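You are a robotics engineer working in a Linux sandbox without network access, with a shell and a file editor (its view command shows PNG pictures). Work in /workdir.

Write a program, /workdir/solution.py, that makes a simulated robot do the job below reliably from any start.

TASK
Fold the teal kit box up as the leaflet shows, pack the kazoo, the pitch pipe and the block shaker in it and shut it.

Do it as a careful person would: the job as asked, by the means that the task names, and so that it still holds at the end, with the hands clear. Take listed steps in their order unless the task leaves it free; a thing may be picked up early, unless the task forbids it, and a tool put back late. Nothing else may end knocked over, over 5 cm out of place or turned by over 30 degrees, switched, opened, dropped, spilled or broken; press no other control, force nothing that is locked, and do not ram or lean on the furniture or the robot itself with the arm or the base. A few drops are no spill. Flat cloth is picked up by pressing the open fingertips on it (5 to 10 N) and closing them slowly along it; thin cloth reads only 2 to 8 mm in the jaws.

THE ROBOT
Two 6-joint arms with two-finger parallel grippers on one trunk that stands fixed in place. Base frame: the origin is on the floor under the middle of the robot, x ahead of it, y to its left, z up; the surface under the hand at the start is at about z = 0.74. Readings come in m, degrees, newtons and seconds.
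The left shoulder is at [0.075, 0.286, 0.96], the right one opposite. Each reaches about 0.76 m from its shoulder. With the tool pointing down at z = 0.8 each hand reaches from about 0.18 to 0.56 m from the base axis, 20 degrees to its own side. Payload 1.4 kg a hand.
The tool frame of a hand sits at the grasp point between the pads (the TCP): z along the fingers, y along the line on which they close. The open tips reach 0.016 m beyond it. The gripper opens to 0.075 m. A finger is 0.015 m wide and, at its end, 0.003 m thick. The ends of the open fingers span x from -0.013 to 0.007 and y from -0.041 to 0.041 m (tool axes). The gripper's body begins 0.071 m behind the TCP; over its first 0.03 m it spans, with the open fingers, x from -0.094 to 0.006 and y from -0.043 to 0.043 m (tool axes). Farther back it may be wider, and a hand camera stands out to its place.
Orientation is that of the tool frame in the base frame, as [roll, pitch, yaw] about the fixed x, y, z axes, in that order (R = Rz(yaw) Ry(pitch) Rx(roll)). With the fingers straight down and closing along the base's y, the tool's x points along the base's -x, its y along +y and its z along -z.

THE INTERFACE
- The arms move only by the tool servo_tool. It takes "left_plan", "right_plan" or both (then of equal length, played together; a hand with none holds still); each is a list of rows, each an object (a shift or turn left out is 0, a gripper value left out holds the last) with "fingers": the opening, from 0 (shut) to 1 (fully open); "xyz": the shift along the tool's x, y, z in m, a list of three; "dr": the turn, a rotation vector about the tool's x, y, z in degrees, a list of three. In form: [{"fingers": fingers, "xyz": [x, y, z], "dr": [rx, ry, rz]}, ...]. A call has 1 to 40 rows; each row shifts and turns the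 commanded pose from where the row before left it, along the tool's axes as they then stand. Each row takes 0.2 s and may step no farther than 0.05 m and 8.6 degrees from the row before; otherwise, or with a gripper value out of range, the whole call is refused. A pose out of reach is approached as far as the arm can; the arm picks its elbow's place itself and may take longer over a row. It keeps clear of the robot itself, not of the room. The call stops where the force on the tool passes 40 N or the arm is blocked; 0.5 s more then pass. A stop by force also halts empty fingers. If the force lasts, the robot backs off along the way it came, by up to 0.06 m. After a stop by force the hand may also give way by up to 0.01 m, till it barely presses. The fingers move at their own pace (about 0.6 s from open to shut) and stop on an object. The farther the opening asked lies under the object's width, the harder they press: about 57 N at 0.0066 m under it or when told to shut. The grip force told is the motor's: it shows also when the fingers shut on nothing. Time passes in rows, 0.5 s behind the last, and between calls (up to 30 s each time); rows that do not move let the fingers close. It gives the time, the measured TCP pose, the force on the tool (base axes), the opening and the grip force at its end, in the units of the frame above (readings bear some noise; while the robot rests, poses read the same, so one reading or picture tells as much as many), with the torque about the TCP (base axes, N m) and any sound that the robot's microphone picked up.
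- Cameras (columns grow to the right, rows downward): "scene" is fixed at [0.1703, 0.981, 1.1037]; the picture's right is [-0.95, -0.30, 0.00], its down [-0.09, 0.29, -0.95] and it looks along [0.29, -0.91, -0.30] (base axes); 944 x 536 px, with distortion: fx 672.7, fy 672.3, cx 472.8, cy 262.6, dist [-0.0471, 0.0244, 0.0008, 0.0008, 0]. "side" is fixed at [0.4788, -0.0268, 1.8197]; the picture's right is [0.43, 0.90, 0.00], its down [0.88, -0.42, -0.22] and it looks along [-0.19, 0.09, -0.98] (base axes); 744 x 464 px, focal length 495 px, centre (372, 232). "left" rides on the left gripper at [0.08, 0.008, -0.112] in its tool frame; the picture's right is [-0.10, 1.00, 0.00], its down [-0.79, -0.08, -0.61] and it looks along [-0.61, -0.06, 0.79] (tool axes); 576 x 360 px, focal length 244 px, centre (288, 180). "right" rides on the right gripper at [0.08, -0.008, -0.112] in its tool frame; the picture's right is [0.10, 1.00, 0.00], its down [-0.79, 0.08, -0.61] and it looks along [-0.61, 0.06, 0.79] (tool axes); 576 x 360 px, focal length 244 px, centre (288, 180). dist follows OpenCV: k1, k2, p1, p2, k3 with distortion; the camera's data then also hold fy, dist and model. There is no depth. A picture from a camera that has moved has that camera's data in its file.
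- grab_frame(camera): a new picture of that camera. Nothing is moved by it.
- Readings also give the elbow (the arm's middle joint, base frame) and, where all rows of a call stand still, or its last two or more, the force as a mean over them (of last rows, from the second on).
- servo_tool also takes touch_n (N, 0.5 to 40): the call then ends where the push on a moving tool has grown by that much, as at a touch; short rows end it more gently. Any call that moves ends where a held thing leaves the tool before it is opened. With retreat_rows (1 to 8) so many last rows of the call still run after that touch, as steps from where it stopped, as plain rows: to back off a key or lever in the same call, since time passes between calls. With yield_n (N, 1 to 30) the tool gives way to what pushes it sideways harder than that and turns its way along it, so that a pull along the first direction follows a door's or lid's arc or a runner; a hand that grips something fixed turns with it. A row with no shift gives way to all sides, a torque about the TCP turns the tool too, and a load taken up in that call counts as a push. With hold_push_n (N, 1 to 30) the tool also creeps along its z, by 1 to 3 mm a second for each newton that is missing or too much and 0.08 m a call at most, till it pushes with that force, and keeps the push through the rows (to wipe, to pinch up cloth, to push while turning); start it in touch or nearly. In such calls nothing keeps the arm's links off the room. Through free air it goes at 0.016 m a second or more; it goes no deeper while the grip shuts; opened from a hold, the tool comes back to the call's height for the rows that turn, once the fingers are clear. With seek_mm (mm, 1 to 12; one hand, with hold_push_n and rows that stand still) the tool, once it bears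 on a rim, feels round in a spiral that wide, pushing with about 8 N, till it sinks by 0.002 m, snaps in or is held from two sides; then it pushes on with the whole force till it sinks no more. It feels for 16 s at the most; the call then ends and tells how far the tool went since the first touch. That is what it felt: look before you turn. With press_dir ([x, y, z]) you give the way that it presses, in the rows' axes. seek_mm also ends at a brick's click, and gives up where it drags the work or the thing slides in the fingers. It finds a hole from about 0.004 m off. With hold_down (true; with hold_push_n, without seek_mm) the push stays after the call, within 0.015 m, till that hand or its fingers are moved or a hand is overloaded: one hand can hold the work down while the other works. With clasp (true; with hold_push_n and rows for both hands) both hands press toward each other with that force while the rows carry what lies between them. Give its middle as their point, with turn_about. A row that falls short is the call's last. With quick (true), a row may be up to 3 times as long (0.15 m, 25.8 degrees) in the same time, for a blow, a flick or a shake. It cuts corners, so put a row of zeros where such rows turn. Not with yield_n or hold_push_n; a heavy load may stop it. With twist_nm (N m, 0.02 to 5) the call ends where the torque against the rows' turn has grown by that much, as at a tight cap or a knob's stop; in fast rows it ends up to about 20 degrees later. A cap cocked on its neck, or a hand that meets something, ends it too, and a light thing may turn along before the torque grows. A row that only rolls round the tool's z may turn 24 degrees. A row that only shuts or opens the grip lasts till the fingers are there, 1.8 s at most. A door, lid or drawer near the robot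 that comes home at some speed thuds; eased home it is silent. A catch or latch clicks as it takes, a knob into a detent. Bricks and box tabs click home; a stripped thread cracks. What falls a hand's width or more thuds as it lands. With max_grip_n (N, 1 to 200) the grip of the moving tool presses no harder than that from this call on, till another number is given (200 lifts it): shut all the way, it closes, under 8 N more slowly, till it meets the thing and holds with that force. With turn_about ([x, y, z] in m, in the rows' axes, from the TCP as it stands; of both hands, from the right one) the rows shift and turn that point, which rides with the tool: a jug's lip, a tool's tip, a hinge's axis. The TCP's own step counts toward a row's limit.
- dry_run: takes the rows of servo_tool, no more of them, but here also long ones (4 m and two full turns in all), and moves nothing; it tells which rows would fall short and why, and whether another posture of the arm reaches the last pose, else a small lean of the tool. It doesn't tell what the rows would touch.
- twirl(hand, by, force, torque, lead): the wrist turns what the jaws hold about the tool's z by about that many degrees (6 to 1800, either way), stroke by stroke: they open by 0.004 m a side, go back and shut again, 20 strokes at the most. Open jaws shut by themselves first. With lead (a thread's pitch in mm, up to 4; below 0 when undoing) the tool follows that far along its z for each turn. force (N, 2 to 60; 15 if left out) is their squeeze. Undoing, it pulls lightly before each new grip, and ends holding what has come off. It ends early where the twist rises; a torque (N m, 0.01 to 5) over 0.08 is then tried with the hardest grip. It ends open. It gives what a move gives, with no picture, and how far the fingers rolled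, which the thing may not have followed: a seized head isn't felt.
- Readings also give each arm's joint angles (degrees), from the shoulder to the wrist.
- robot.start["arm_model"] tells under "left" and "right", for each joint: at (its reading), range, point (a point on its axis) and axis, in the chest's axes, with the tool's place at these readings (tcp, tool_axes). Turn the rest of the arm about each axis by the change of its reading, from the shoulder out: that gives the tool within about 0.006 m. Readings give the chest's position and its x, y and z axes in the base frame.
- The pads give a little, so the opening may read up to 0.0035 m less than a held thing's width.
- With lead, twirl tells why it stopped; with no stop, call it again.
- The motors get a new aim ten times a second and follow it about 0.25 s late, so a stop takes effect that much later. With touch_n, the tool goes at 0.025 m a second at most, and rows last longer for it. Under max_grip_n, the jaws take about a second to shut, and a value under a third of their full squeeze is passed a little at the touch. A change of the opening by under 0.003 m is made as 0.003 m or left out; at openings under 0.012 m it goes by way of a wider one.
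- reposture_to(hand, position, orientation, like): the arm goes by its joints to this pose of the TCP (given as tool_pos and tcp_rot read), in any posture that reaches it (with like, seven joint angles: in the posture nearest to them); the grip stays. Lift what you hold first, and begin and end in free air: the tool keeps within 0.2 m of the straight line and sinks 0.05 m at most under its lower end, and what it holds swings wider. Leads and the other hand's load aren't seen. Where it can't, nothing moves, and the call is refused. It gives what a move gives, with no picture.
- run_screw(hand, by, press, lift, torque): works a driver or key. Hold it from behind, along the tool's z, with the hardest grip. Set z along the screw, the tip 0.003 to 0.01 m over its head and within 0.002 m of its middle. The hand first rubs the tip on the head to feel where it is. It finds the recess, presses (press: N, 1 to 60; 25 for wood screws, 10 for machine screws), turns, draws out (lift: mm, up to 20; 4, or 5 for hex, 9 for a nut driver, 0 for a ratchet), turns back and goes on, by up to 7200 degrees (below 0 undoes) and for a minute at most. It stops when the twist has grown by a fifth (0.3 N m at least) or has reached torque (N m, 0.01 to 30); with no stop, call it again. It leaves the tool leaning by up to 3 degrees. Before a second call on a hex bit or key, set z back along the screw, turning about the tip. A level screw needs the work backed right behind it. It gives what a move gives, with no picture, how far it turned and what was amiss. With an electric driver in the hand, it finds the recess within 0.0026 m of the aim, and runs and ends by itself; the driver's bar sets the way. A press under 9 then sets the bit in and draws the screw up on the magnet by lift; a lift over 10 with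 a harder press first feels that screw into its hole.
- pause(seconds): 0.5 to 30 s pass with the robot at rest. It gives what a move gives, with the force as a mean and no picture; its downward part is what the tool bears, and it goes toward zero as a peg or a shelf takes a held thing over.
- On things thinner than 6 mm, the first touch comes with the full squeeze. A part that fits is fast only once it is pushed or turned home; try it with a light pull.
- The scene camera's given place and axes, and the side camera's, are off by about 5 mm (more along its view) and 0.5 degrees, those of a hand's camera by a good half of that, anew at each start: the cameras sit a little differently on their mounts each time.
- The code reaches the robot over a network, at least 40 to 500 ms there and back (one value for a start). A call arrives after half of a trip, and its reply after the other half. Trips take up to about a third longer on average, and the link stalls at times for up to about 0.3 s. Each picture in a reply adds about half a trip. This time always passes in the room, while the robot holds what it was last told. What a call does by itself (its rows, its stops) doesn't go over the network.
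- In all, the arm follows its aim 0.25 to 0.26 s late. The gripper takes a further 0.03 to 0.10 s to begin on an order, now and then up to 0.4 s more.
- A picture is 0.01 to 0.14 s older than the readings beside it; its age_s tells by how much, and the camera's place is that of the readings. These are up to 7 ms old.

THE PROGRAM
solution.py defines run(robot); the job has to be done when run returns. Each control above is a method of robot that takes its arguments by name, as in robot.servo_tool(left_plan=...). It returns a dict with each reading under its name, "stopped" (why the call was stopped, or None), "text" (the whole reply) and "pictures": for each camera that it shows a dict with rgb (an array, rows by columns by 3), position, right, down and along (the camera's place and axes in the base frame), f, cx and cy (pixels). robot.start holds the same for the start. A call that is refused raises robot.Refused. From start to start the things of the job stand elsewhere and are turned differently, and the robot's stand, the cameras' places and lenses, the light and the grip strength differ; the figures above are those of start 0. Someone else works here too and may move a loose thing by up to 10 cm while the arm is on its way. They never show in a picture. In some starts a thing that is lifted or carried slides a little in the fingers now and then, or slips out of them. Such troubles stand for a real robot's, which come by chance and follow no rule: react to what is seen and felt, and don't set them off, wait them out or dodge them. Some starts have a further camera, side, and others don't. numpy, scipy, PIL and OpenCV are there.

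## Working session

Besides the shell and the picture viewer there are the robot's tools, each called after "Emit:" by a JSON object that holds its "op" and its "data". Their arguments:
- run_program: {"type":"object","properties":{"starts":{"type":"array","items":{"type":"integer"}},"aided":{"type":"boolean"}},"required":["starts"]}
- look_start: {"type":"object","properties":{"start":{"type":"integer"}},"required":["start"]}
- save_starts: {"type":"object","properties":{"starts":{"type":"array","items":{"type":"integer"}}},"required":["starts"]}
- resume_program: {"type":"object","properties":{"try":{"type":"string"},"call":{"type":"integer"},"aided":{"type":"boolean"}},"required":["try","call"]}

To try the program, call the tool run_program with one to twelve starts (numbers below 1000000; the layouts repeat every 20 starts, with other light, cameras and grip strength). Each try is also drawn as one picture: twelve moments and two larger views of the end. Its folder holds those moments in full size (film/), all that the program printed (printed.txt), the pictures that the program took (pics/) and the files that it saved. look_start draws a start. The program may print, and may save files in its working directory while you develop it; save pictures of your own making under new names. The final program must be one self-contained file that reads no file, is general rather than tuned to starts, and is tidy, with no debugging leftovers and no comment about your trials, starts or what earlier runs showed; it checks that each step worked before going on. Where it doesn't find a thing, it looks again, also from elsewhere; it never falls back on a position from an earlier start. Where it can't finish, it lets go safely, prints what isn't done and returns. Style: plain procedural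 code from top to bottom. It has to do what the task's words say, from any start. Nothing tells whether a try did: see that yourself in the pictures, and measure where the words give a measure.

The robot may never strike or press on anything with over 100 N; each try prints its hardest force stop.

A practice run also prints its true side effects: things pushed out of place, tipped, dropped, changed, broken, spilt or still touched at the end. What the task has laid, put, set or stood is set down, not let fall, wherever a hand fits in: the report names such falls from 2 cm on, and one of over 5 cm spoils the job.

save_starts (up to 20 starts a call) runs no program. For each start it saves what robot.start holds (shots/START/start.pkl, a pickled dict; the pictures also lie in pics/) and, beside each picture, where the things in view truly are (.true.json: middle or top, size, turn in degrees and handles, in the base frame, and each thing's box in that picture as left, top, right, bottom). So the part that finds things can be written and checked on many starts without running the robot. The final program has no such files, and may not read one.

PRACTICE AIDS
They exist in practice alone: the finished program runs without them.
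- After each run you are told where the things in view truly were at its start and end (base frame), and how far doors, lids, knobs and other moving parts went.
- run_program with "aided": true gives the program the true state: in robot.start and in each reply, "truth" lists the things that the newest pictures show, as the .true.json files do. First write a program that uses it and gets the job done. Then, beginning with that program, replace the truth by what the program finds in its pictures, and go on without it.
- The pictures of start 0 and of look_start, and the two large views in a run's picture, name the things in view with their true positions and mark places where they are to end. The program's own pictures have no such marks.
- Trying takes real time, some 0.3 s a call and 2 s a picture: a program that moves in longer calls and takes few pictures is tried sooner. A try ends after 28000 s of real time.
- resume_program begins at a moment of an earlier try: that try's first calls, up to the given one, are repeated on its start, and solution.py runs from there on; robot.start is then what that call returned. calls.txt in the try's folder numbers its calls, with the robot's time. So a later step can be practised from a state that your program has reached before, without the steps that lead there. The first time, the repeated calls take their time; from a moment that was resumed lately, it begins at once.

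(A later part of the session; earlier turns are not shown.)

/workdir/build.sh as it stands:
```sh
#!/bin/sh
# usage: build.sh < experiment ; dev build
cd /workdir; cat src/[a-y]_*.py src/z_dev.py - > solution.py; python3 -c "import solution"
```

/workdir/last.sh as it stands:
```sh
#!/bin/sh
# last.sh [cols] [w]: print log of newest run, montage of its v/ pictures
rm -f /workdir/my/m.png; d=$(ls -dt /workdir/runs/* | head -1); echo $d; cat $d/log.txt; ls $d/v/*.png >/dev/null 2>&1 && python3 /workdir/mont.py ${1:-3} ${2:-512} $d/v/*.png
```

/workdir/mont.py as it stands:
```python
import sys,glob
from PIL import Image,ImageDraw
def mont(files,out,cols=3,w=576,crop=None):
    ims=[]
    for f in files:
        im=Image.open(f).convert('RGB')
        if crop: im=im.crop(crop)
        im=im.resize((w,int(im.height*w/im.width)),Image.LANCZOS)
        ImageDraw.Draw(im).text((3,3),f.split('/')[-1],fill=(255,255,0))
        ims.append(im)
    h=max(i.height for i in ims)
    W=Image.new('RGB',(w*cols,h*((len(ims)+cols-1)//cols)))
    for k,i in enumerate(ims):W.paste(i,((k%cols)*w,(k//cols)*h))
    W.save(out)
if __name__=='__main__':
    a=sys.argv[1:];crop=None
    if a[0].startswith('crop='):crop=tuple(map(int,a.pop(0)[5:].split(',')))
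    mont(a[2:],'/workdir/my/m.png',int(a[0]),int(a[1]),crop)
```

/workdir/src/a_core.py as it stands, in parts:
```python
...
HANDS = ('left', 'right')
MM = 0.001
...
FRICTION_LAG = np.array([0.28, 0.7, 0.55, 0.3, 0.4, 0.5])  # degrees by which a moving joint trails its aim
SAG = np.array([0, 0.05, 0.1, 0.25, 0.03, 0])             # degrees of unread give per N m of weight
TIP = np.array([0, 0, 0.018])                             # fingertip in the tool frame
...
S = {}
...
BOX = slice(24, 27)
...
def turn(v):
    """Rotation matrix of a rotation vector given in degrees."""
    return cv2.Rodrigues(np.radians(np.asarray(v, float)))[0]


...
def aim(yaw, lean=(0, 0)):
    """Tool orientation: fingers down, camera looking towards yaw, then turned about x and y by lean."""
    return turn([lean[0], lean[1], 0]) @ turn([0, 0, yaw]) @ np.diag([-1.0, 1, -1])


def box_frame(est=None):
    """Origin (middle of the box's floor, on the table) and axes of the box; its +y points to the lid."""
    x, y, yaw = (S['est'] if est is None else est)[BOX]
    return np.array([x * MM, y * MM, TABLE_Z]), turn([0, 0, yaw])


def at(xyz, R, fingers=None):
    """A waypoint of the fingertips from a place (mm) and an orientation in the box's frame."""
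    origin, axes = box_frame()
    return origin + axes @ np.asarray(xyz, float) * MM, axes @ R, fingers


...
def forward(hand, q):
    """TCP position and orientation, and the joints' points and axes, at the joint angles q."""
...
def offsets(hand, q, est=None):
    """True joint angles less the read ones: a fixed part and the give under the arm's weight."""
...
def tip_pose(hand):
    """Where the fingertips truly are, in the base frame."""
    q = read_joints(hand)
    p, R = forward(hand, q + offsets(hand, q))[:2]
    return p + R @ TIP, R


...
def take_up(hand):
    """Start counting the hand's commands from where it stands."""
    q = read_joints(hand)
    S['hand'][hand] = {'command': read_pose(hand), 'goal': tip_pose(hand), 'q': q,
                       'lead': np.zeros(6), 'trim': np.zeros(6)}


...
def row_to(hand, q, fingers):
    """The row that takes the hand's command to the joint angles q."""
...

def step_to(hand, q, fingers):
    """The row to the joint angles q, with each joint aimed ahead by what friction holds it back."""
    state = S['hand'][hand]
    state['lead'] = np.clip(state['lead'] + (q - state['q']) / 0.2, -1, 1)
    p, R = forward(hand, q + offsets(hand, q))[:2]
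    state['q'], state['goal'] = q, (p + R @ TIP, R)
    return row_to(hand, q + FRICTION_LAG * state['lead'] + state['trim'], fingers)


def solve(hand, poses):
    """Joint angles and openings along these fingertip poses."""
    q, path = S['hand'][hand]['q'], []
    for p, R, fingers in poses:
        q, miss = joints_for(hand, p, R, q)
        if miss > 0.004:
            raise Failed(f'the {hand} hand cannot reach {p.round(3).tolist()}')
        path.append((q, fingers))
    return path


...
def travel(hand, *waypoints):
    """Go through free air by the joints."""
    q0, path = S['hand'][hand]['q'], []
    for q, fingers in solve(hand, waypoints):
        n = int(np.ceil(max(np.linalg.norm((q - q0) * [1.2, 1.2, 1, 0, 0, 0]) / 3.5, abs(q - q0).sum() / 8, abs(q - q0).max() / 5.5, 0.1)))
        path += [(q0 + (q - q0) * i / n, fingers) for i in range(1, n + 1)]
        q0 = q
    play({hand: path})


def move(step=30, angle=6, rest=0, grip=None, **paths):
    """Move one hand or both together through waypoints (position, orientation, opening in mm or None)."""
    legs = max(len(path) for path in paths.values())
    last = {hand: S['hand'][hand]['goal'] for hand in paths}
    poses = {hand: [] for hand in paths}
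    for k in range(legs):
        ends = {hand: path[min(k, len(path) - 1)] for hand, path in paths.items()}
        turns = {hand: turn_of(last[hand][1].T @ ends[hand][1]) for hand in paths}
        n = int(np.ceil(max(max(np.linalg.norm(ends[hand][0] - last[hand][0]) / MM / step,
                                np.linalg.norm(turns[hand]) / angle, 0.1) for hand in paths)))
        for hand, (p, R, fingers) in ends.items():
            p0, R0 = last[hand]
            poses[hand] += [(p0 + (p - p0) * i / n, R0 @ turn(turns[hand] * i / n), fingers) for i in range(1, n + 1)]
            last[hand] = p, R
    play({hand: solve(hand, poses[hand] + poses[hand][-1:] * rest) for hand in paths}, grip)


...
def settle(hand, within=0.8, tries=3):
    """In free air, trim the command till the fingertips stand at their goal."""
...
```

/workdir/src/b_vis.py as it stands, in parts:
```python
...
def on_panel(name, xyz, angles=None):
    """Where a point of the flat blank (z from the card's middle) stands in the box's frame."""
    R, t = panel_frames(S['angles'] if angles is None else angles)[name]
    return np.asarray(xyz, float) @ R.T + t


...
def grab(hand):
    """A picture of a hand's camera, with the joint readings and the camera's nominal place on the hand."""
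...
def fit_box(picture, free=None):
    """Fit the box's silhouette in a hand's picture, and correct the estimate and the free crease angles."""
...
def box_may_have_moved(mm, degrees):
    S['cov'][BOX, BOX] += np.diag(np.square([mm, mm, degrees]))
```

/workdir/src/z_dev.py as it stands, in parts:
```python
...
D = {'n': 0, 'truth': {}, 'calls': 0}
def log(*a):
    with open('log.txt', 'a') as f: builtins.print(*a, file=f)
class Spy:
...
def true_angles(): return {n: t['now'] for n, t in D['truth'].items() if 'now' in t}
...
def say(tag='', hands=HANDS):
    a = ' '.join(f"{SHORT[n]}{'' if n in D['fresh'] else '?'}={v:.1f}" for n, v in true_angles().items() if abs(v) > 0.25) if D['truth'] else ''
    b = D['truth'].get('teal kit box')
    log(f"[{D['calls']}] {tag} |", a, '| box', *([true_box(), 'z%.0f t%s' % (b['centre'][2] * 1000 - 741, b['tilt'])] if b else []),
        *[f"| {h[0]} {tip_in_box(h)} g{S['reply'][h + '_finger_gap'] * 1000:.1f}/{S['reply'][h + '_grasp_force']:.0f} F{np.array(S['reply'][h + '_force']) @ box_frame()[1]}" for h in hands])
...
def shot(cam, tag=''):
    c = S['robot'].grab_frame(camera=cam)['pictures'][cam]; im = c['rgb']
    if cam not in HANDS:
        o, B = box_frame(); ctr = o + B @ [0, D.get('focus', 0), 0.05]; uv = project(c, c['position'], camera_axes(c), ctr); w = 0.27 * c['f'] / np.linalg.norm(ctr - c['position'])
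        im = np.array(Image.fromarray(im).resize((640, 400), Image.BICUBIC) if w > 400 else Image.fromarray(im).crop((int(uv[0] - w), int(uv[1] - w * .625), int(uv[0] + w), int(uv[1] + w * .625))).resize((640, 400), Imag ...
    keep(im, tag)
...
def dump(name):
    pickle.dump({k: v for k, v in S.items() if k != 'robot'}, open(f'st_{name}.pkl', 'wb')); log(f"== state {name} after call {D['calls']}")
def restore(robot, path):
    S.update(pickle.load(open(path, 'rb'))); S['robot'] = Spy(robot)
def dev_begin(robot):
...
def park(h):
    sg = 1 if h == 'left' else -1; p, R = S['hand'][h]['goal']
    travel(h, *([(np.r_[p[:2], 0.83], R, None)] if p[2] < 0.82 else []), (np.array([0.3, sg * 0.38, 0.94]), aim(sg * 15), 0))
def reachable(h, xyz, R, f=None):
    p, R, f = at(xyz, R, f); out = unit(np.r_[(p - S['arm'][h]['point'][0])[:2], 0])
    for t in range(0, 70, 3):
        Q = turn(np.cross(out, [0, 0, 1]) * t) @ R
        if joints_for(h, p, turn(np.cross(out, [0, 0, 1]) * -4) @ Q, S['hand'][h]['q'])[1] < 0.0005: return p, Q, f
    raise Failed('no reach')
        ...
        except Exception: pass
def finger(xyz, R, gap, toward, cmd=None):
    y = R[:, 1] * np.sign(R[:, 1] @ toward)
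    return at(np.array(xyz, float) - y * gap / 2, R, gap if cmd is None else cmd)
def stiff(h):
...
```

```bash
cd /workdir && python3 - <<'E'
s=open('src/a_core.py').read()
s=s.replace('''SAG = np''','''STIFFNESS = np.array([70, 68, 70, 16, 10, 10.0])          # N m per radian by which a joint is held off its aim
SAG = np''')
s=s.replace('''def at(xyz, R, fingers=None):
    """A waypoint of the fingertips from a place (mm) and an orientation in the box's frame."""
    origin, axes = box_frame()
    return origin + axes @ np.asarray(xyz, float) * MM, axes @ R, fingers''','''def at(xyz, R, fingers=None, push=(0, 0, 0)):
    """A waypoint from the fingertips' place (mm), orientation, opening (mm) and push (N) in the box's frame."""
    origin, axes = box_frame()
    return origin + axes @ np.asarray(xyz, float) * MM, axes @ R, fingers, axes @ push''')
s=s.replace("'goal': tip_pose(hand), 'q': q,","'goal': tip_pose(hand), 'push': np.zeros(3), 'q': q,")
s=s.replace('''def step_to(hand, q, fingers):
    """The row to the joint angles q, with each joint aimed ahead by what friction holds it back."""
    state = S['hand'][hand]
    state['lead'] = np.clip(state['lead'] + (q - state['q']) / 0.2, -1, 1)
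    p, R = forward(hand, q + offsets(hand, q))[:2]
    state['q'], state['goal'] = q, (p + R @ TIP, R)
    return row_to(hand, q + FRICTION_LAG * state['lead'] + state['trim'], fingers)''','''def step_to(hand, q, fingers, push):
    """The row to the joint angles q, with each joint aimed ahead by what friction and the push hold it back."""
    state = S['hand'][hand]
    p, R, points, axes = forward(hand, q + offsets(hand, q))
    give = np.degrees(np.cross(axes, p + R @ TIP - points) @ push / STIFFNESS)
    state['lead'] = np.clip(state['lead'] + (q - state['q']) / 0.2, -1, 1)
    state.update(q=q, goal=(p + R @ TIP, R), push=push)
    return row_to(hand, q + FRICTION_LAG * state['lead'] + state['trim'] + give, fingers)''')
s=s.replace("for p, R, fingers in poses:","for p, R, fingers, push in poses:").replace("path.append((q, fingers))","path.append((q, fingers, push))")
s=s.replace("for q, fingers in solve(hand, waypoints):","for q, fingers, push in solve(hand, waypoints):").replace("i / n, fingers) for i in range(1, n + 1)]\n        q0","i / n, fingers, push) for i in range(1, n + 1)]\n        q0")
s=s.replace("last = {hand: S['hand'][hand]['goal'] for hand in paths}","last = {hand: (*S['hand'][hand]['goal'], S['hand'][hand]['push']) for hand in paths}")
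s=s.replace("np.linalg.norm(turns[hand]) / angle, 0.1) for hand in paths)))","np.linalg.norm(turns[hand]) / angle,\n                                np.linalg.norm(ends[hand][3] - last[hand][2]) / 5, 0.1) for hand in paths)))")
s=s.replace('''        for hand, (p, R, fingers) in ends.items():
            p0, R0 = last[hand]
            poses[hand] += [(p0 + (p - p0) * i / n, R0 @ turn(turns[hand] * i / n), fingers) for i in range(1, n + 1)]
            last[hand] = p, R''','''        for hand, (p, R, fingers, push) in ends.items():
            p0, R0, push0 = last[hand]
            poses[hand] += [(p0 + (p - p0) * s, R0 @ turn(turns[hand] * s), fingers, push0 + (push - push0) * s)
                            for s in np.arange(1, n + 1) / n]
            last[hand] = p, R, push''')
open('src/a_core.py','w').write(s)
s=open('src/z_dev.py').read()
s=s.replace("(np.r_[p[:2], 0.83], R, None)","(np.r_[p[:2], 0.83], R, None, np.zeros(3))").replace("aim(sg * 15), 0))","aim(sg * 15), 0, np.zeros(3)))")
s=s.replace("p, R, f = at(xyz, R, f);","p, R, f, F = at(xyz, R, f);").replace("return p, Q, f","return p, Q, f, F")
s=s.replace("def finger(xyz, R, gap, toward, cmd=None):","def finger(xyz, R, gap, toward, cmd=None, push=(0, 0, 0)):").replace("gap if cmd is None else cmd)","gap if cmd is None else cmd, push)")
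s=s.replace("S['robot'] = Spy(robot)","S['robot'] = Spy(robot); [S['hand'][h].setdefault('push', np.zeros(3)) for h in HANDS]")
open('src/z_dev.py','w').write(s)
E
cat > exp.py <<'E'
def exp(robot):
    restore(robot, '/workdir/runs/012_start13/st_a.pkl')
    S['angles']['near side'] = 9
    Rr = aim(70, (15, 0))
    travel('left', at((-60, 60, 80), aim(-90), 0)); box_may_have_moved(5, 1); fit_box(grab('left'), {'near side': 5}); log(S['fit'][2:], S['angles'])
    move(left=[at((-20, 80, 12), aim(-90), 0)]); move(left=[at((-20, 80, 2), aim(-90), 0), at((-20, 80, 2), aim(-90), 0, (0, 0, -8))], step=4); say('pressed', ['left'])
    move(left=[at((-20, 80, 2), aim(-90), 0, (5, 0, -8)), at((0, 80, 2), aim(-90), 0, (5, 0, -8))], step=6); say('dragged', ['left'])
    move(left=[at((0, 80, 2), aim(-90), 0), at((-60, 60, 80), aim(-90), 0)], step=10); say('up', ['left'])
    box_may_have_moved(15, 3); fit_box(grab('left'), {'near side': 5}); log(S['fit'][2:], S['angles'], S['est'][BOX])
    travel('right', at((60, -65, 100), Rr, 0), at((60, -65, 20), Rr, 0)); move(right=[at((60, -65, 2), Rr), at((60, -65, 2), Rr, 0, (0, 0, -12))], step=6)
    R = aim(-90, (0, -15))
    move(left=[at((-100, 60, 30), R, 0), at((-135, 60, 20), R, 0), at((-135, 60, 8), R, 0)], step=10); settle('left'); move(left=[at((-135, 60, 2.5), R, 0)], step=4); say('down'); shot('left', 'down')
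    move(left=[at((-118, 60, 2.5), R, 0)], step=4); say('in', ['left']); shot('left', 'in')
    def pos(a, r=28): # finger under the flap at angle a
        a = np.radians(a); return (-81.5 - r * np.cos(a) - 6.5 * np.sin(a), 60, max(3, 1.5 + r * np.sin(a) - 6.5 * np.cos(a)))
    last = 20
    for a in (30, 45, 60, 75, 90, 105, 120, 135):
        RR = lambda a: aim(-90, (0, -15 + max(0, a - 60) * 0.6))
        move(left=[at(pos(b), RR(b), 0) for b in range(last, a + 1, 5)], step=5); say(f'at {a}', ['left'])
        b = max(15, a - 50)
        move(left=[at(pos(c), RR(c), 0) for c in range(a, b - 1, -10)], step=8); say(f'   back to {b}', [])
        last = b
    S['robot'].pause(seconds=20); say('later', []); shot('left', 'e'); shot('scene', 'e'); dump('b')
E
./build.sh < exp.py
```

```text
(no output)
```

Emit:
{"op": "resume_program", "data": {"try": "012_start13", "call": 35, "aided": true}}

```text
start 13: the program ran to its end; ended at 129 s after 29 calls; force stops 0; side effects: wb box is still touched; picture: runs/015_start13/film.png
truly, at the start (base frame, m): teal kit box middle [0.365, 0.103, 0.741], turned -3.0 degrees; kazoo middle [0.323, -0.196, 0.753], turned 91.0 degrees; teal kit box inside top [0.365, 0.104, 0.743], turned -3.0 degrees; pitch pipe middle [0.555, -0.205, 0.749], turned 166.0 degrees; block shaker middle [0.412, -0.341, 0.755], turned -123.0 degrees; teal kit box left side middle [0.261, 0.108, 0.741], turned to 0.0 degrees (shut 90.0, open 0.0); teal kit box front wall middle [0.359, -0.007, 0.741], turned to -0.0 degrees (shut 90.0, open 0.0); teal kit box left front ear middle [0.255, -0.003, 0.741], turned to -0.0 degrees (shut 90.0, open 0.0); teal kit box wall top middle [0.357, -0.032, 0.741], turned to -0.0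 degrees (shut 90.0, open 0.0); teal kit box inner wall middle [0.356, -0.058, 0.741], turned to 0.0 degrees (shut 90.0, open 0.0); teal kit box back wall middle [0.371, 0.212, 0.741], turned to -0.0 degrees (shut 90.0, open 0.0); teal kit box right side middle [0.469, 0.097, 0.741], turned to 0.0 degrees (shut 90.0, open 0.0); teal kit box left back ear middle [0.267, 0.217, 0.741], turned to 0.0 degrees (shut 90.0, open 0.0); teal kit box right front ear middle [0.462, -0.015, 0.741], turned to -0.0 degrees (shut 90.0, open 0.0); teal kit box right back ear middle [0.475, 0.205, 0.741], turned to 0.0 degrees (shut 90.0, open 0.0); leaflet middle [0.61, 0.089, 0.873], turned -91.0 degrees
truly, at the end (base frame, m): teal kit box middle [0.377, 0.105, 0.741], turned -6.0 degrees; kazoo middle [0.323, -0.196, 0.753], turned 91.0 degrees; teal kit box inside top [0.378, 0.107, 0.743], turned -6.0 degrees; pitch pipe middle [0.555, -0.205, 0.749], turned 166.0 degrees; block shaker middle [0.412, -0.341, 0.755], turned -123.0 degrees; teal kit box right front ear middle [0.47, -0.016, 0.742], turned to 0.0 degrees (shut 90.0, open 0.0); teal kit box left back ear middle [0.285, 0.223, 0.745], turned to 0.0 degrees (shut 90.0, open 0.0); teal kit box left side middle [0.274, 0.115, 0.745], turned to 9.4 degrees (shut 90.0, open 0.0); teal kit box front wall middle [0.367, -0.004, 0.742], turned to 0.1 degrees (shut 90.0, open 0.0); teal kit box right side middle [0.481, 0.095, 0.742], turned to 0.0 degrees (shut 90.0, open 0.0); teal kit box wall top middle [0.364, -0.03, 0.742], turned to -0.0 degrees (shut 90.0, open 0.0); teal kit box inner wall middle [0.362, -0.055, 0.742], turned to -0.0 degrees (shut 90.0, open 0.0); teal kit box back wall middle [0.388, 0.214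, 0.742], turned to -0.0 degrees (shut 90.0, open 0.0); teal kit box left front ear middle [0.263, 0.004, 0.745], turned to 0.0 degrees (shut 90.0, open 0.0); teal kit box left lid wing middle [0.305, 0.329, 0.742], turned to 0.1 degrees (shut 90.0, open 0.0); teal kit box lid middle [0.398, 0.317, 0.742], turned to -0.0 degrees (shut 90.0, open 0.0)
truly, parts that move: teal kit box left side turns from 90 (shut) to 0 (open) degrees: 0 at the start, 0 to 19.6 on the way, 9.4 at the end; teal kit box front wall turns from 90 (shut) to 0 (open) degrees: -0 at the start, -0 to 0.1 on the way, 0.1 at the end; teal kit box left front ear turns from 90 (shut) to 0 (open) degrees: -0 at the start, -0 to -0 on the way, 0 at the end; teal kit box wall top turns from 90 (shut) to 0 (open) degrees: -0 at the start, -0 to -0 on the way, -0 at the end; teal kit box inner wall turns from 90 (shut) to 0 (open) degrees: 0 at the start, 0 to 0 on the way, -0 at the end; teal kit box back wall turns from 90 (shut) to 0 (open) degrees: -0 at the start, -0.1 to -0 on the way, -0 at the end; teal kit box right side turns from 90 (shut) to 0 (open) degrees: 0 at the start, 0 to 0 on the way, 0 at the end; teal kit box left back ear turns from 90 (shut) to 0 (open) degrees: 0 at the start, 0 to 0 on the way, 0 at the end
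```

```bash
cd /workdir && ./last.sh 2 640
```

```text
/workdir/runs/015_start13
(125, 143, array([ 2.6, -4.5, -0. ,  0. , -0. ,  0.1,  0.3])) {'near side': np.float64(9.308687956802803)}
[4] pressed | nS=9.4 | box [351. 104.  -3.] z0 t0 | l [-22.8  81.4   1.6] g0.0/30 F[-0.8 -0.4 10.5]
[5] dragged | nS=9.5 | box [371. 103.  -3.] z0 t0 | l [ 4.2 81.1  1.8] g0.0/29 F[-5.1 -0.1  5.6]
[6] up | nS=9.5 | box [374. 102.  -3.] z1 t0 | l [-59.2  62.2  79.6] g0.0/30 F[ 1.8 -0.9 -0.5]
(136, 142, array([-23.4,  -4.3,   0.6,   0.3,  -0.1,   0.8,  -2.5])) {'near side': np.float64(6.800139004543449)} [371.8  96.5  -4.4]
[14] down | nS=9.5 | box [374. 102.  -3.] z0 t0 | l [-136.6   60.9    1.3] g0.0/29 F[-0.2  1.9  2.1] | r [ 56.7 -66.   -0.4] g0.0/39 F[-0.4 -0.8 14.6]
[16] in | nS=8.1 | box [374. 102.  -3.] z0 t0 | l [-124.    60.     0.4] g0.0/30 F[-3.6  1.1  1.8]
[18] at 30 | nS=15.5 | box [376. 104.  -5.] z1 t0 | l [-119.4   64.6    6.9] g0.0/30 F[-1.8 -0.2 -3. ]
[19]    back to 15 | nS=9.4 | box [376. 104.  -5.] z0 t0
[20] at 45 | nS=19.6 | box [376. 104.  -5.] z1 t0 | l [-117.3   65.5   12.4] g0.0/29 F[-2.7  0.6 -3.3]
[21]    back to 15 | nS=7.3 | box [377. 104.  -5.] z0 t0
[22] at 60 | nS=13.9 | box [377. 105.  -6.] z0 t0 | l [-105.3   59.6   21.9] g0.0/29 F[-1.  -1.3 -1.2]
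[23]    back to 15 | nS=3.5 | box [377. 105.  -6.] z0 t0
[24] at 75 | nS=9.4 | box [377. 105.  -6.] z0 t0 | l [-95.2  60.6  26.9] g0.0/30 F[-2.9  1.1 -0.6]
[25]    back to 25 | nS=5.8 | box [377. 105.  -6.] z0 t0
[26] at 90 | nS=9.4 | box [377. 105.  -6.] z0 t0 | l [-88.3  60.1  29.2] g0.0/30 F[-3.   1.2  0.1]
[27]    back to 40 | nS=9.4 | box [377. 105.  -6.] z0 t0
ERR Failed("a move was cut short: ['left hand out of reach, approached as far as the arm can: row 14 (row 14: the arm would meet the other arm; short by 0.003 m and 3.0 degrees)']") ['exp:move(left=[at(pos(b), RR(b), 0) for b in range(last, a + 1, 5)], step=', 'move:play({hand: solve(hand, poses[hand] + poses[hand][-1:] * rest) for han', 'play:send({hand: [step_to(hand, *row) for row in path[first:first + 40]] fo']
[28] end | nS=9.4 | box [377. 105.  -6.] z0 t0 | l [-82.9  60.3  29.3] g0.0/30 F[-1.1  0.3  0.5] | r [ 57.2 -65.5  -0.4] g0.0/40 F[ 0.4  0.  16.2]
```

View /workdir/my/m.png

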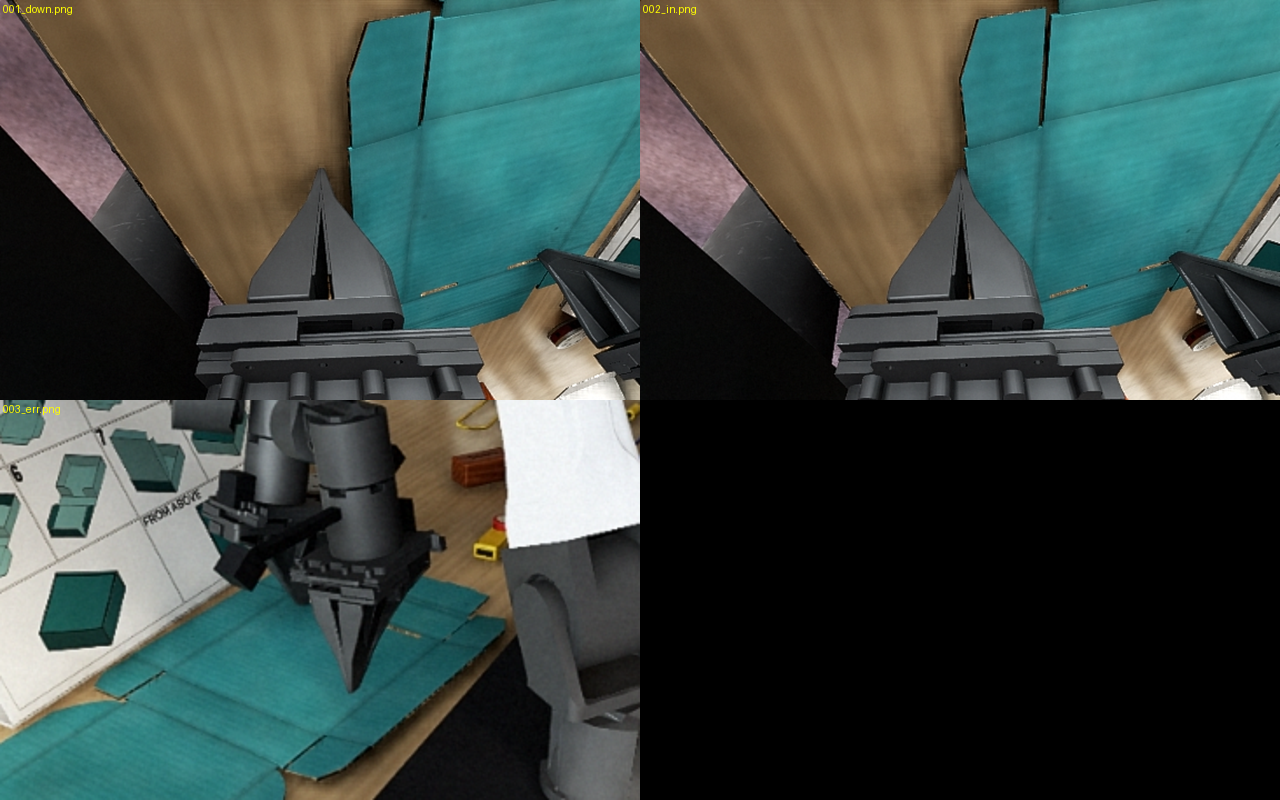

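```bash
cd /workdir && cat > exp.py <<'E'
def roll(h):
    R = box_frame()[1].T @ tip_pose(h)[1]
    return np.degrees(np.arcsin(R[2, 1] * np.sign(R[0, 1])))
def exp(robot):
    restore(robot, '/workdir/runs/012_start13/st_a.pkl')
    S['angles']['near side'] = 9
    inn = np.array([1., 0, 0]); x0 = -68; gap = 66; dn = (0, 0, -18)
    P = lambda z, lean, cmd=None, g=gap, F=(0, 0, 0): finger((x0, 0, z), aim(-90, (0, -lean)), g, inn, cmd, F)
    travel('left', at((-70, 0, 70), aim(-90), gap))
    for top in (15, 25, 30, 30, 30, 30, 30):
        box_may_have_moved(5, 1); fit_box(grab('left'), {'near side': 15}); log('TRIAL', top, S['fit'][2:4], S['est'][BOX], S['angles'])
        S['angles']['near side'] = a = true_angles()['near side']
        e = on_panel('near side', (-126.6, 0, -1.5)); gap = x0 - e[0] + 8
        move(left=[P(e[2] + 15, 2, g=gap), P(10, 2, g=gap)], step=10); settle('left')
        move(left=[P(2, 2, g=gap), P(2, 2, g=gap, F=dn)], step=4); say('down %.1f' % roll('left'), ['left'])
        move(left=[P(2, 2, gap - 12, gap - 8, dn)], grip=8, rest=3); say('close %.1f' % roll('left'), ['left'])
        g = S['reply']['left_finger_gap'] * 1000
        def gp(r): # gap at roll r with the edge stuck on the pad
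            s = e[2] - 3 + g * np.sin(np.radians(2))
            for t in np.arange(a, 150, 0.5):
                d = on_panel('near side', (-126.6, 0, -1.5), {'near side': t}) - [x0, 0, 3]; gg = np.sqrt(max(d @ d - s * s, 1))
                if np.degrees(np.arctan2(d[2], -d[0]) - np.arctan2(s, gg)) >= r: return gg, t
            return gg, t
        move(left=[P(2, -r, gp(r)[0] - 4, gp(r)[0], dn) for r in range(0, top + 1, 5)], angle=3); say(f'lean %.1f want %s' % (roll('left'), np.round(gp(top))), ['left']); shot('left', 'c'); 
        g = gp(top)[0]
        move(left=[P(2, -top, g + 15, g + 15, dn), P(2, 0, gap, gap, dn), P(2, 0, gap, gap), P(60, 0, gap, gap), at((-70, 0, 70), aim(-90), gap)], step=15); say('released', [])
        if true_angles()['near side'] > 80: break
    dump('a'); shot('scene', 'c')
E
./build.sh < exp.py
```

```text
(no output)
```

Emit:
{"op": "resume_program", "data": {"try": "012_start13", "call": 35, "aided": true}}

```text
start 13: the program ran to its end; ended at 191 s after 65 calls; force stops 0; side effects: none; picture: runs/016_start13/film.png
truly, at the start (base frame, m): teal kit box middle [0.365, 0.103, 0.741], turned -3.0 degrees; kazoo middle [0.323, -0.196, 0.753], turned 91.0 degrees; teal kit box inside top [0.365, 0.104, 0.743], turned -3.0 degrees; pitch pipe middle [0.555, -0.205, 0.749], turned 166.0 degrees; block shaker middle [0.412, -0.341, 0.755], turned -123.0 degrees; teal kit box left side middle [0.261, 0.108, 0.741], turned to 0.0 degrees (shut 90.0, open 0.0); teal kit box front wall middle [0.359, -0.007, 0.741], turned to -0.0 degrees (shut 90.0, open 0.0); teal kit box left front ear middle [0.255, -0.003, 0.741], turned to -0.0 degrees (shut 90.0, open 0.0); teal kit box wall top middle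 [0.357, -0.032, 0.741], turned to -0.0 degrees (shut 90.0, open 0.0); teal kit box inner wall middle [0.356, -0.058, 0.741], turned to 0.0 degrees (shut 90.0, open 0.0); teal kit box back wall middle [0.371, 0.212, 0.741], turned to -0.0 degrees (shut 90.0, open 0.0); teal kit box right side middle [0.469, 0.097, 0.741], turned to 0.0 degrees (shut 90.0, open 0.0); teal kit box left back ear middle [0.267, 0.217, 0.741], turned to 0.0 degrees (shut 90.0, open 0.0); teal kit box right front ear middle [0.462, -0.015, 0.741], turned to -0.0 degrees (shut 90.0, open 0.0); teal kit box right back ear middle [0.475, 0.205, 0.741], turned to 0.0 degrees (shut 90.0, open 0.0); leaflet middle [0.61, 0.089, 0.873], turned -91.0 degrees
truly, at the end (base frame, m): teal kit box middle [0.355, 0.104, 0.742], turned -2.0 degrees; kazoo middle [0.323, -0.196, 0.753], turned 91.0 degrees; teal kit box inside top [0.355, 0.105, 0.743], turned -2.0 degrees; pitch pipe middle [0.555, -0.205, 0.749], turned 166.0 degrees; block shaker middle [0.412, -0.341, 0.755], turned -123.0 degrees; teal kit box left side middle [0.257, 0.108, 0.757], turned to 43.1 degrees (shut 90.0, open 0.0); teal kit box left front ear middle [0.252, -0.004, 0.757], turned to 0.0 degrees (shut 90.0, open 0.0); teal kit box left back ear middle [0.262, 0.216, 0.757], turned to 0.0 degrees (shut 90.0, open 0.0); teal kit box front wall middle [0.35, -0.006, 0.742], turned to 0.0 degrees (shut 90.0, open 0.0); teal kit box back wall middle [0.36, 0.213, 0.741], turned to -0.0 degrees (shut 90.0, open 0.0); teal kit box wall top middle [0.349, -0.031, 0.742], turned to -0.0 degrees (shut 90.0, open 0.0); teal kit box inner wall middle [0.348, -0.057, 0.742], turned to -0.0 degrees (shut 90.0, open 0.0); teal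 kit box right side middle [0.459, 0.099, 0.742], turned to 0.0 degrees (shut 90.0, open 0.0); teal kit box right front ear middle [0.454, -0.013, 0.742], turned to 0.0 degrees (shut 90.0, open 0.0); teal kit box right back ear middle [0.463, 0.208, 0.742], turned to 0.0 degrees (shut 90.0, open 0.0); teal kit box left lid wing middle [0.27, 0.324, 0.742], turned to 0.1 degrees (shut 90.0, open 0.0)
truly, parts that move: teal kit box left side turns from 90 (shut) to 0 (open) degrees: 0 at the start, 0 to 83.5 on the way, 43.1 at the end; teal kit box front wall turns from 90 (shut) to 0 (open) degrees: -0 at the start, -0 to 0.1 on the way, 0 at the end; teal kit box left front ear turns from 90 (shut) to 0 (open) degrees: -0 at the start, -0 to -0 on the way, 0 at the end; teal kit box wall top turns from 90 (shut) to 0 (open) degrees: -0 at the start, -0 to -0 on the way, -0 at the end; teal kit box inner wall turns from 90 (shut) to 0 (open) degrees: 0 at the start, 0 to 0 on the way, -0 at the end; teal kit box back wall turns from 90 (shut) to 0 (open) degrees: -0 at the start, -0 to -0 on the way, -0 at the end; teal kit box right side turns from 90 (shut) to 0 (open) degrees: 0 at the start, 0 to 0 on the way, 0 at the end; teal kit box left back ear turns from 90 (shut) to 0 (open) degrees: 0 at the start, 0 to 0 on the way, 0 at the end
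```

```bash
cd /workdir && ./last.sh 3 512
```

```text
/workdir/runs/016_start13
TRIAL 15 (126, 127) [349.8  92.8  -3.3] {'near side': np.float64(9.927586815486604)}
[7] down 1.9 | nS=9.4 | box [351. 104.  -3.] z0 t0 | l [-103.8   -0.2    1.2] g66.9/0 F[-1.6  0.6 22.3]
[8] close 2.1 | nS=9.4 | box [350. 104.  -3.] z0 t0 | l [-98.8   0.6   1.3] g56.3/8 F[-2.8 -0.9 18.8]
[9] lean -14.9 want [56. 31.] | nS=31.6 | box [350. 104.  -3.] z0 t0 | l [-97.5   1.2   9.9] g52.8/7 F[-4.   0.7 17.7]
[11] released | nS=12.6 | box [350. 104.  -3.] z1 t0
TRIAL 25 (128, 128) [349.1  94.5  -3.2] {'near side': np.float64(12.540753659241364)}
[15] down 1.9 | nS=12.6 | box [350. 104.  -3.] z0 t0 | l [-103.5    2.     1.4] g65.9/0 F[-0.7 -1.3 20.9]
[16] close 2.1 | nS=12.6 | box [348. 104.  -3.] z0 t0 | l [-98.9   2.9   1.3] g55.7/8 F[-2.3 -0.4 19.4]
[17] lean -25.4 want [54. 48.] | nS=43.3 | box [349. 104.  -3.] z0 t0 | l [-95.    3.5  14.4] g51.2/0 F[-2.8 -2.4 17. ]
[19] released | nS=18.2 | box [349. 104.  -3.] z1 t0
TRIAL 30 (131, 131) [348.5  94.4  -3.3] {'near side': np.float64(18.473712944180505)}
[23] down 1.9 | nS=18.2 | box [349. 104.  -3.] z0 t0 | l [-101.9    1.1    1.2] g66.2/0 F[-2.2  0.8 22.1]
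[24] close 2.0 | nS=18.4 | box [348. 104.  -3.] z0 t0 | l [-96.9   1.9   1.3] g56.0/10 F[-2.6 -2.1 19.6]
[25] lean -30.3 want [51. 60.] | nS=55.3 | box [350. 104.  -3.] z0 t0 | l [-91.8   2.5  15.3] g47.0/0 F[-3.8  0.4 18. ]
[27] released | nS=25.3 | box [350. 104.  -3.] z1 t0
TRIAL 30 (130, 131) [349.8  94.6  -3.2] {'near side': np.float64(25.55720194865539)}
[31] down 1.4 | nS=25.3 | box [351. 104.  -3.] z0 t0 | l [-102.     0.6    1.6] g64.0/0 F[-2.3 -0.  21.7]
[32] close 1.8 | nS=25.4 | box [350. 104.  -3.] z0 t0 | l [-96.5   0.6   1.2] g51.8/3 F[-2.5  0.5 20. ]
[33] lean -30.8 want [48. 68.] | nS=61.6 | box [352. 104.  -3.] z0 t0 | l [-91.6   1.2  14.6] g44.2/0 F[-3.7  0.1 16.3]
[35] released | nS=29.6 | box [352. 104.  -3.] z1 t0
TRIAL 30 (129, 129) [351.1  94.8  -3.1] {'near side': np.float64(29.54188233168777)}
[41] down 1.6 | nS=29.6 | box [352. 104.  -3.] z0 t0 | l [-100.6    2.3    1.3] g63.0/0 F[-1.8 -0.8 21.5]
[42] close 1.9 | nS=29.8 | box [351. 104.  -3.] z0 t0 | l [-95.5   2.4   1.2] g51.2/4 F[-3.9 -0.2 18.4]
[43] lean -30.4 want [45. 73.] | nS=66.8 | box [355. 104.  -2.] z0 t0 | l [-89.8   3.   13.5] g40.6/0 F[-4.1  0.5 16.2]
[45] released | nS=33.5 | box [355. 104.  -2.] z1 t0
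TRIAL 30 (129, 131) [354.1  94.1  -2.9] {'near side': np.float64(33.443391804336514)}
[51] down 1.4 | nS=33.5 | box [355. 104.  -2.] z0 t0 | l [-100.     1.     1.5] g60.8/0 F[-2.3 -0.5 21.6]
[52] close 1.9 | nS=33.6 | box [354. 104.  -3.] z0 t0 | l [-94.8   1.5   1.4] g49.3/4 F[-2.1  0.2 18.7]
[53] lean -30.7 want [43. 77.] | nS=73.6 | box [355. 104.  -2.] z0 t0 | l [-89.1   2.3  13.2] g39.0/0 F[-3.1  0.2 16. ]
[55] released | nS=37.7 | box [355. 104.  -2.] z1 t0
TRIAL 30 (127, 127) [354.9  94.3  -2.9] {'near side': np.float64(36.89946247040991)}
[60] down 1.9 | nS=37.7 | box [355. 104.  -2.] z0 t0 | l [-98.    0.4   1.3] g59.2/0 F[-1.3  0.8 20.6]
[61] close 2.2 | nS=42.3 | box [355. 104.  -2.] z0 t0 | l [-92.1   1.2   1.1] g46.1/3 F[-4.8  0.3 20.8]
[62] lean -30.2 want [40. 82.] | nS=83.5 | box [355. 104.  -2.] z0 t0 | l [-85.8   2.2  12.3] g36.2/0 F[-2.1  0.4 15.2]
[64] released | nS=43.1 | box [355. 104.  -2.] z1 t0
== state a after call 64
```

```bash
cd /workdir
cat > exp.py <<'E'
def roll(h):
    R = box_frame()[1].T @ tip_pose(h)[1]
    return np.degrees(np.arcsin(R[2, 1] * np.sign(R[0, 1])))
def exp(robot):
    restore(robot, '/workdir/runs/016_start13/st_a.pkl')
    inn = np.array([1., 0, 0]); dn = (0, 0, -18)
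    P = lambda z, lean, g, F=(0, 0, 0): finger((x0, 0, z), aim(-90, (0, -lean)), g, inn, None, F)
    for x0, top, g, wait in ((-53.5, 25, 31, 0), (-53.5, 25, 31, 20), (-53.5, 30, 26, 0), (-53.5, 30, 20, 0), (-34, 30, 30, 0), (-34, 30, 24, 0), (-34, 30, 18, 0), (-34, 25, 15, 0), (-34, 15, 12, 0)):
        S['angles']['near side'] = a = true_angles()['near side']
        box_may_have_moved(5, 1); fit_box(grab('left'), {'near side': 15}); log('TRIAL', x0, top, g, S['fit'][2:4], S['est'][BOX], S['angles'])
        e = on_panel('near side', (-126.6, 0, -1.5)); gap = min(75, x0 - min(e[0], -85) + 10)
        move(left=[P(58, 2, gap), P(10, 2, gap)], step=15)
        move(left=[P(2, 2, gap), P(2, 2, gap, dn)], step=4)
        g0 = min(gap, x0 - e[0])
        move(left=[P(2, 0, g0, dn), P(2, -top, max(g, g0 - 8), dn), P(2, -top, g, dn)], grip=25, angle=4, step=1.6, rest=1); say(f'lean %.1f' % roll('left'), ['left']); shot('left', 'c')
        if wait: S['reply'] = S['robot'].pause(seconds=wait); say('waited', [])
        move(left=[P(2, -top, gap, dn), P(2, 0, gap, dn), P(2, 0, gap), P(60, 0, gap), at((-70, 0, 70), aim(-90), gap)], step=15); say('released', [])
    S['reply'] = S['robot'].pause(seconds=30); say('waited', [])
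    dump('a'); shot('scene', 'c')
E
./build.sh < exp.py
```

```text
(no output)
```

Emit:
{"op": "resume_program", "data": {"try": "016_start13", "call": 64, "aided": true}}

```text
start 13: the program ran to its end; ended at 125 s after 3 calls; force stops 0; side effects: none; picture: runs/017_start13/film.png
truly, at the start (base frame, m): teal kit box middle [0.365, 0.103, 0.741], turned -3.0 degrees; kazoo middle [0.323, -0.196, 0.753], turned 91.0 degrees; teal kit box inside top [0.365, 0.104, 0.743], turned -3.0 degrees; pitch pipe middle [0.555, -0.205, 0.749], turned 166.0 degrees; block shaker middle [0.412, -0.341, 0.755], turned -123.0 degrees; teal kit box left side middle [0.261, 0.108, 0.741], turned to 0.0 degrees (shut 90.0, open 0.0); teal kit box front wall middle [0.359, -0.007, 0.741], turned to -0.0 degrees (shut 90.0, open 0.0); teal kit box left front ear middle [0.255, -0.003, 0.741], turned to -0.0 degrees (shut 90.0, open 0.0); teal kit box wall top middle [0.357, -0.032, 0.741], turned to -0.0 degrees (shut 90.0, open 0.0); teal kit box inner wall middle [0.356, -0.058, 0.741], turned to 0.0 degrees (shut 90.0, open 0.0); teal kit box back wall middle [0.371, 0.212, 0.741], turned to -0.0 degrees (shut 90.0, open 0.0); teal kit box right side middle [0.469, 0.097, 0.741], turned to 0.0 degrees (shut 90.0, open 0.0); teal kit box left back ear middle [0.267, 0.217, 0.741], turned to 0.0 degrees (shut 90.0, open 0.0); teal kit box right front ear middle [0.462, -0.015, 0.741], turned to -0.0 degrees (shut 90.0, open 0.0); teal kit box right back ear middle [0.475, 0.205, 0.741], turned to 0.0 degrees (shut 90.0, open 0.0); leaflet middle [0.61, 0.089, 0.873], turned -91.0 degrees
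truly, at the end (base frame, m): teal kit box middle [0.35, 0.104, 0.742], turned -3.0 degrees; kazoo middle [0.323, -0.196, 0.753], turned 91.0 degrees; teal kit box inside top [0.351, 0.106, 0.743], turned -3.0 degrees; pitch pipe middle [0.555, -0.205, 0.749], turned 166.0 degrees; block shaker middle [0.412, -0.341, 0.755], turned -123.0 degrees; teal kit box left side middle [0.249, 0.109, 0.751], turned to 25.3 degrees (shut 90.0, open 0.0); teal kit box left back ear middle [0.254, 0.217, 0.751], turned to 0.0 degrees (shut 90.0, open 0.0); teal kit box left front ear middle [0.243, -0.003, 0.751], turned to 0.0 degrees (shut 90.0, open 0.0); teal kit box back wall middle [0.356, 0.213, 0.741], turned to -0.0 degrees (shut 90.0, open 0.0); teal kit box front wall middle [0.345, -0.005, 0.742], turned to 0.1 degrees (shut 90.0, open 0.0); teal kit box wall top middle [0.344, -0.031, 0.742], turned to -0.0 degrees (shut 90.0, open 0.0); teal kit box inner wall middle [0.343, -0.057, 0.742], turned to -0.0 degrees (shut 90.0, open 0.0); teal kit box right side middle [0.455, 0.099, 0.742], turned to 0.0 degrees (shut 90.0, open 0.0); teal kit box left lid wing middle [0.267, 0.325, 0.742], turned to 0.1 degrees (shut 90.0, open 0.0); teal kit box lid middle [0.361, 0.317, 0.741], turned to 0.0 degrees (shut 90.0, open 0.0); teal kit box right back ear middle [0.46, 0.207, 0.742], turned to 0.0 degrees (shut 90.0, open 0.0)
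truly, parts that move: teal kit box left side turns from 90 (shut) to 0 (open) degrees: 0 at the start, 0 to 55.3 on the way, 25.3 at the end; teal kit box front wall turns from 90 (shut) to 0 (open) degrees: -0 at the start, -0 to 0.1 on the way, 0.1 at the end; teal kit box left front ear turns from 90 (shut) to 0 (open) degrees: -0 at the start, -0 to -0 on the way, 0 at the end; teal kit box wall top turns from 90 (shut) to 0 (open) degrees: -0 at the start, -0 to -0 on the way, -0 at the end; teal kit box inner wall turns from 90 (shut) to 0 (open) degrees: 0 at the start, 0 to 0 on the way, -0 at the end; teal kit box back wall turns from 90 (shut) to 0 (open) degrees: -0 at the start, -0 to -0 on the way, -0 at the end; teal kit box right side turns from 90 (shut) to 0 (open) degrees: 0 at the start, 0 to 0 on the way, 0 at the end; teal kit box left back ear turns from 90 (shut) to 0 (open) degrees: 0 at the start, 0 to 0 on the way, 0 at the end
```

```bash
cd /workdir && ./last.sh 3 512; wc -l runs/016_start13/calls.txt; tail -3 runs/016_start13/calls.txt
```

```text
/workdir/runs/017_start13
TRIAL -53.5 25 31 (63, 65) [350.7  90.6  -3.7] {'near side': np.float64(19.291859584928833)}
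ERR Failed("a move was cut short: stopped in row 2 (left hand): the arm was blocked (arm near the robot's body); the commanded pose is now the measured one") ['exp:move(left=[P(58, 2, gap), P(10, 2, gap)], step=15)', 'move:play({hand: solve(hand, poses[hand] + poses[hand][-1:] * rest) for han', 'play:send({hand: [step_to(hand, *row) for row in path[first:first + 40]] fo']
[2] end | nS=25.3 | box [350. 104.  -3.] z1 t0 | l [-109.7    5.7    5.4] g74.9/0 F[-1.7 -0.   0.6] | r [ -20.  -472.8  200.3] g0.0/39 F[-0.1  0.9 -0.8]
100 runs/016_start13/calls.txt
98 186.3 s grab_frame
99 190.6 s servo_tool
100 191.0 s grab_frame
```

```bash
cd /workdir && python3 - <<'E'
s=open('src/z_dev.py').read()
s=s.replace("    pickle.dump({k: v for k, v in S.items() if k != 'robot'}","    S['calls'] = D['calls']; S['dtruth'] = D['truth']\n    pickle.dump({k: v for k, v in S.items() if k != 'robot'}")
s=s.replace("S['robot'] = Spy(robot); [","D['calls'] = S.get('calls', 99); D['truth'] = S.get('dtruth', {}); S['robot'] = Spy(robot); [")
open('src/z_dev.py','w').write(s)
E
./build.sh < exp.py
```

```text
(no output)
```

Emit:
{"op": "resume_program", "data": {"try": "016_start13", "call": 99, "aided": true}}

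```text
start 13: the program ran to its end; ended at 375 s after 57 calls; force stops 0; side effects: none; picture: runs/018_start13/film.png
truly, at the start (base frame, m): teal kit box middle [0.365, 0.103, 0.741], turned -3.0 degrees; kazoo middle [0.323, -0.196, 0.753], turned 91.0 degrees; teal kit box inside top [0.365, 0.104, 0.743], turned -3.0 degrees; pitch pipe middle [0.555, -0.205, 0.749], turned 166.0 degrees; block shaker middle [0.412, -0.341, 0.755], turned -123.0 degrees; teal kit box left side middle [0.261, 0.108, 0.741], turned to 0.0 degrees (shut 90.0, open 0.0); teal kit box front wall middle [0.359, -0.007, 0.741], turned to -0.0 degrees (shut 90.0, open 0.0); teal kit box left front ear middle [0.255, -0.003, 0.741], turned to -0.0 degrees (shut 90.0, open 0.0); teal kit box wall top middle [0.357, -0.032, 0.741], turned to -0.0 degrees (shut 90.0, open 0.0); teal kit box inner wall middle [0.356, -0.058, 0.741], turned to 0.0 degrees (shut 90.0, open 0.0); teal kit box back wall middle [0.371, 0.212, 0.741], turned to -0.0 degrees (shut 90.0, open 0.0); teal kit box right side middle [0.469, 0.097, 0.741], turned to 0.0 degrees (shut 90.0, open 0.0); teal kit box left back ear middle [0.267, 0.217, 0.741], turned to 0.0 degrees (shut 90.0, open 0.0); teal kit box right front ear middle [0.462, -0.015, 0.741], turned to -0.0 degrees (shut 90.0, open 0.0); teal kit box right back ear middle [0.475, 0.205, 0.741], turned to 0.0 degrees (shut 90.0, open 0.0); leaflet middle [0.61, 0.089, 0.873], turned -91.0 degrees
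truly, at the end (base frame, m): teal kit box middle [0.357, 0.105, 0.742], turned -2.0 degrees; kazoo middle [0.323, -0.196, 0.753], turned 91.0 degrees; teal kit box inside top [0.357, 0.107, 0.743], turned -2.0 degrees; pitch pipe middle [0.555, -0.205, 0.749], turned 166.0 degrees; block shaker middle [0.412, -0.341, 0.755], turned -123.0 degrees; teal kit box left side middle [0.272, 0.109, 0.764], turned to 79.9 degrees (shut 90.0, open 0.0); teal kit box left front ear middle [0.266, -0.003, 0.764], turned to -1.4 degrees (shut 90.0, open 0.0); teal kit box left back ear middle [0.276, 0.217, 0.763], turned to -1.4 degrees (shut 90.0, open 0.0); teal kit box front wall middle [0.352, -0.004, 0.742], turned to 0.0 degrees (shut 90.0, open 0.0); teal kit box back wall middle [0.362, 0.214, 0.742], turned to -0.0 degrees (shut 90.0, open 0.0); teal kit box wall top middle [0.351, -0.03, 0.742], turned to -0.0 degrees (shut 90.0, open 0.0); teal kit box inner wall middle [0.35, -0.056, 0.742], turned to -0.0 degrees (shut 90.0, open 0.0); teal kit box right side middle [0.461, 0.1, 0.742], turned to 0.0 degrees (shut 90.0, open 0.0); teal kit box right front ear middle [0.456, -0.011, 0.742], turned to 0.0 degrees (shut 90.0, open 0.0); teal kit box right back ear middle [0.466, 0.209, 0.742], turned to 0.0 degrees (shut 90.0, open 0.0); teal kit box left lid wing middle [0.272, 0.325, 0.742], turned to 0.1 degrees (shut 90.0, open 0.0)
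truly, parts that move: teal kit box left side turns from 90 (shut) to 0 (open) degrees: 0 at the start, 0 to 135.8 on the way, 79.9 at the end; teal kit box front wall turns from 90 (shut) to 0 (open) degrees: -0 at the start, -0 to 0.1 on the way, 0 at the end; teal kit box left front ear turns from 90 (shut) to 0 (open) degrees: -0 at the start, -2.9 to -0 on the way, -1.4 at the end; teal kit box wall top turns from 90 (shut) to 0 (open) degrees: -0 at the start, -0 to -0 on the way, -0 at the end; teal kit box inner wall turns from 90 (shut) to 0 (open) degrees: 0 at the start, 0 to 0 on the way, -0 at the end; teal kit box back wall turns from 90 (shut) to 0 (open) degrees: -0 at the start, -0 to -0 on the way, -0 at the end; teal kit box right side turns from 90 (shut) to 0 (open) degrees: 0 at the start, 0 to 0 on the way, 0 at the end; teal kit box left back ear turns from 90 (shut) to 0 (open) degrees: 0 at the start, -2.9 to 0 on the way, -1.4 at the end
```

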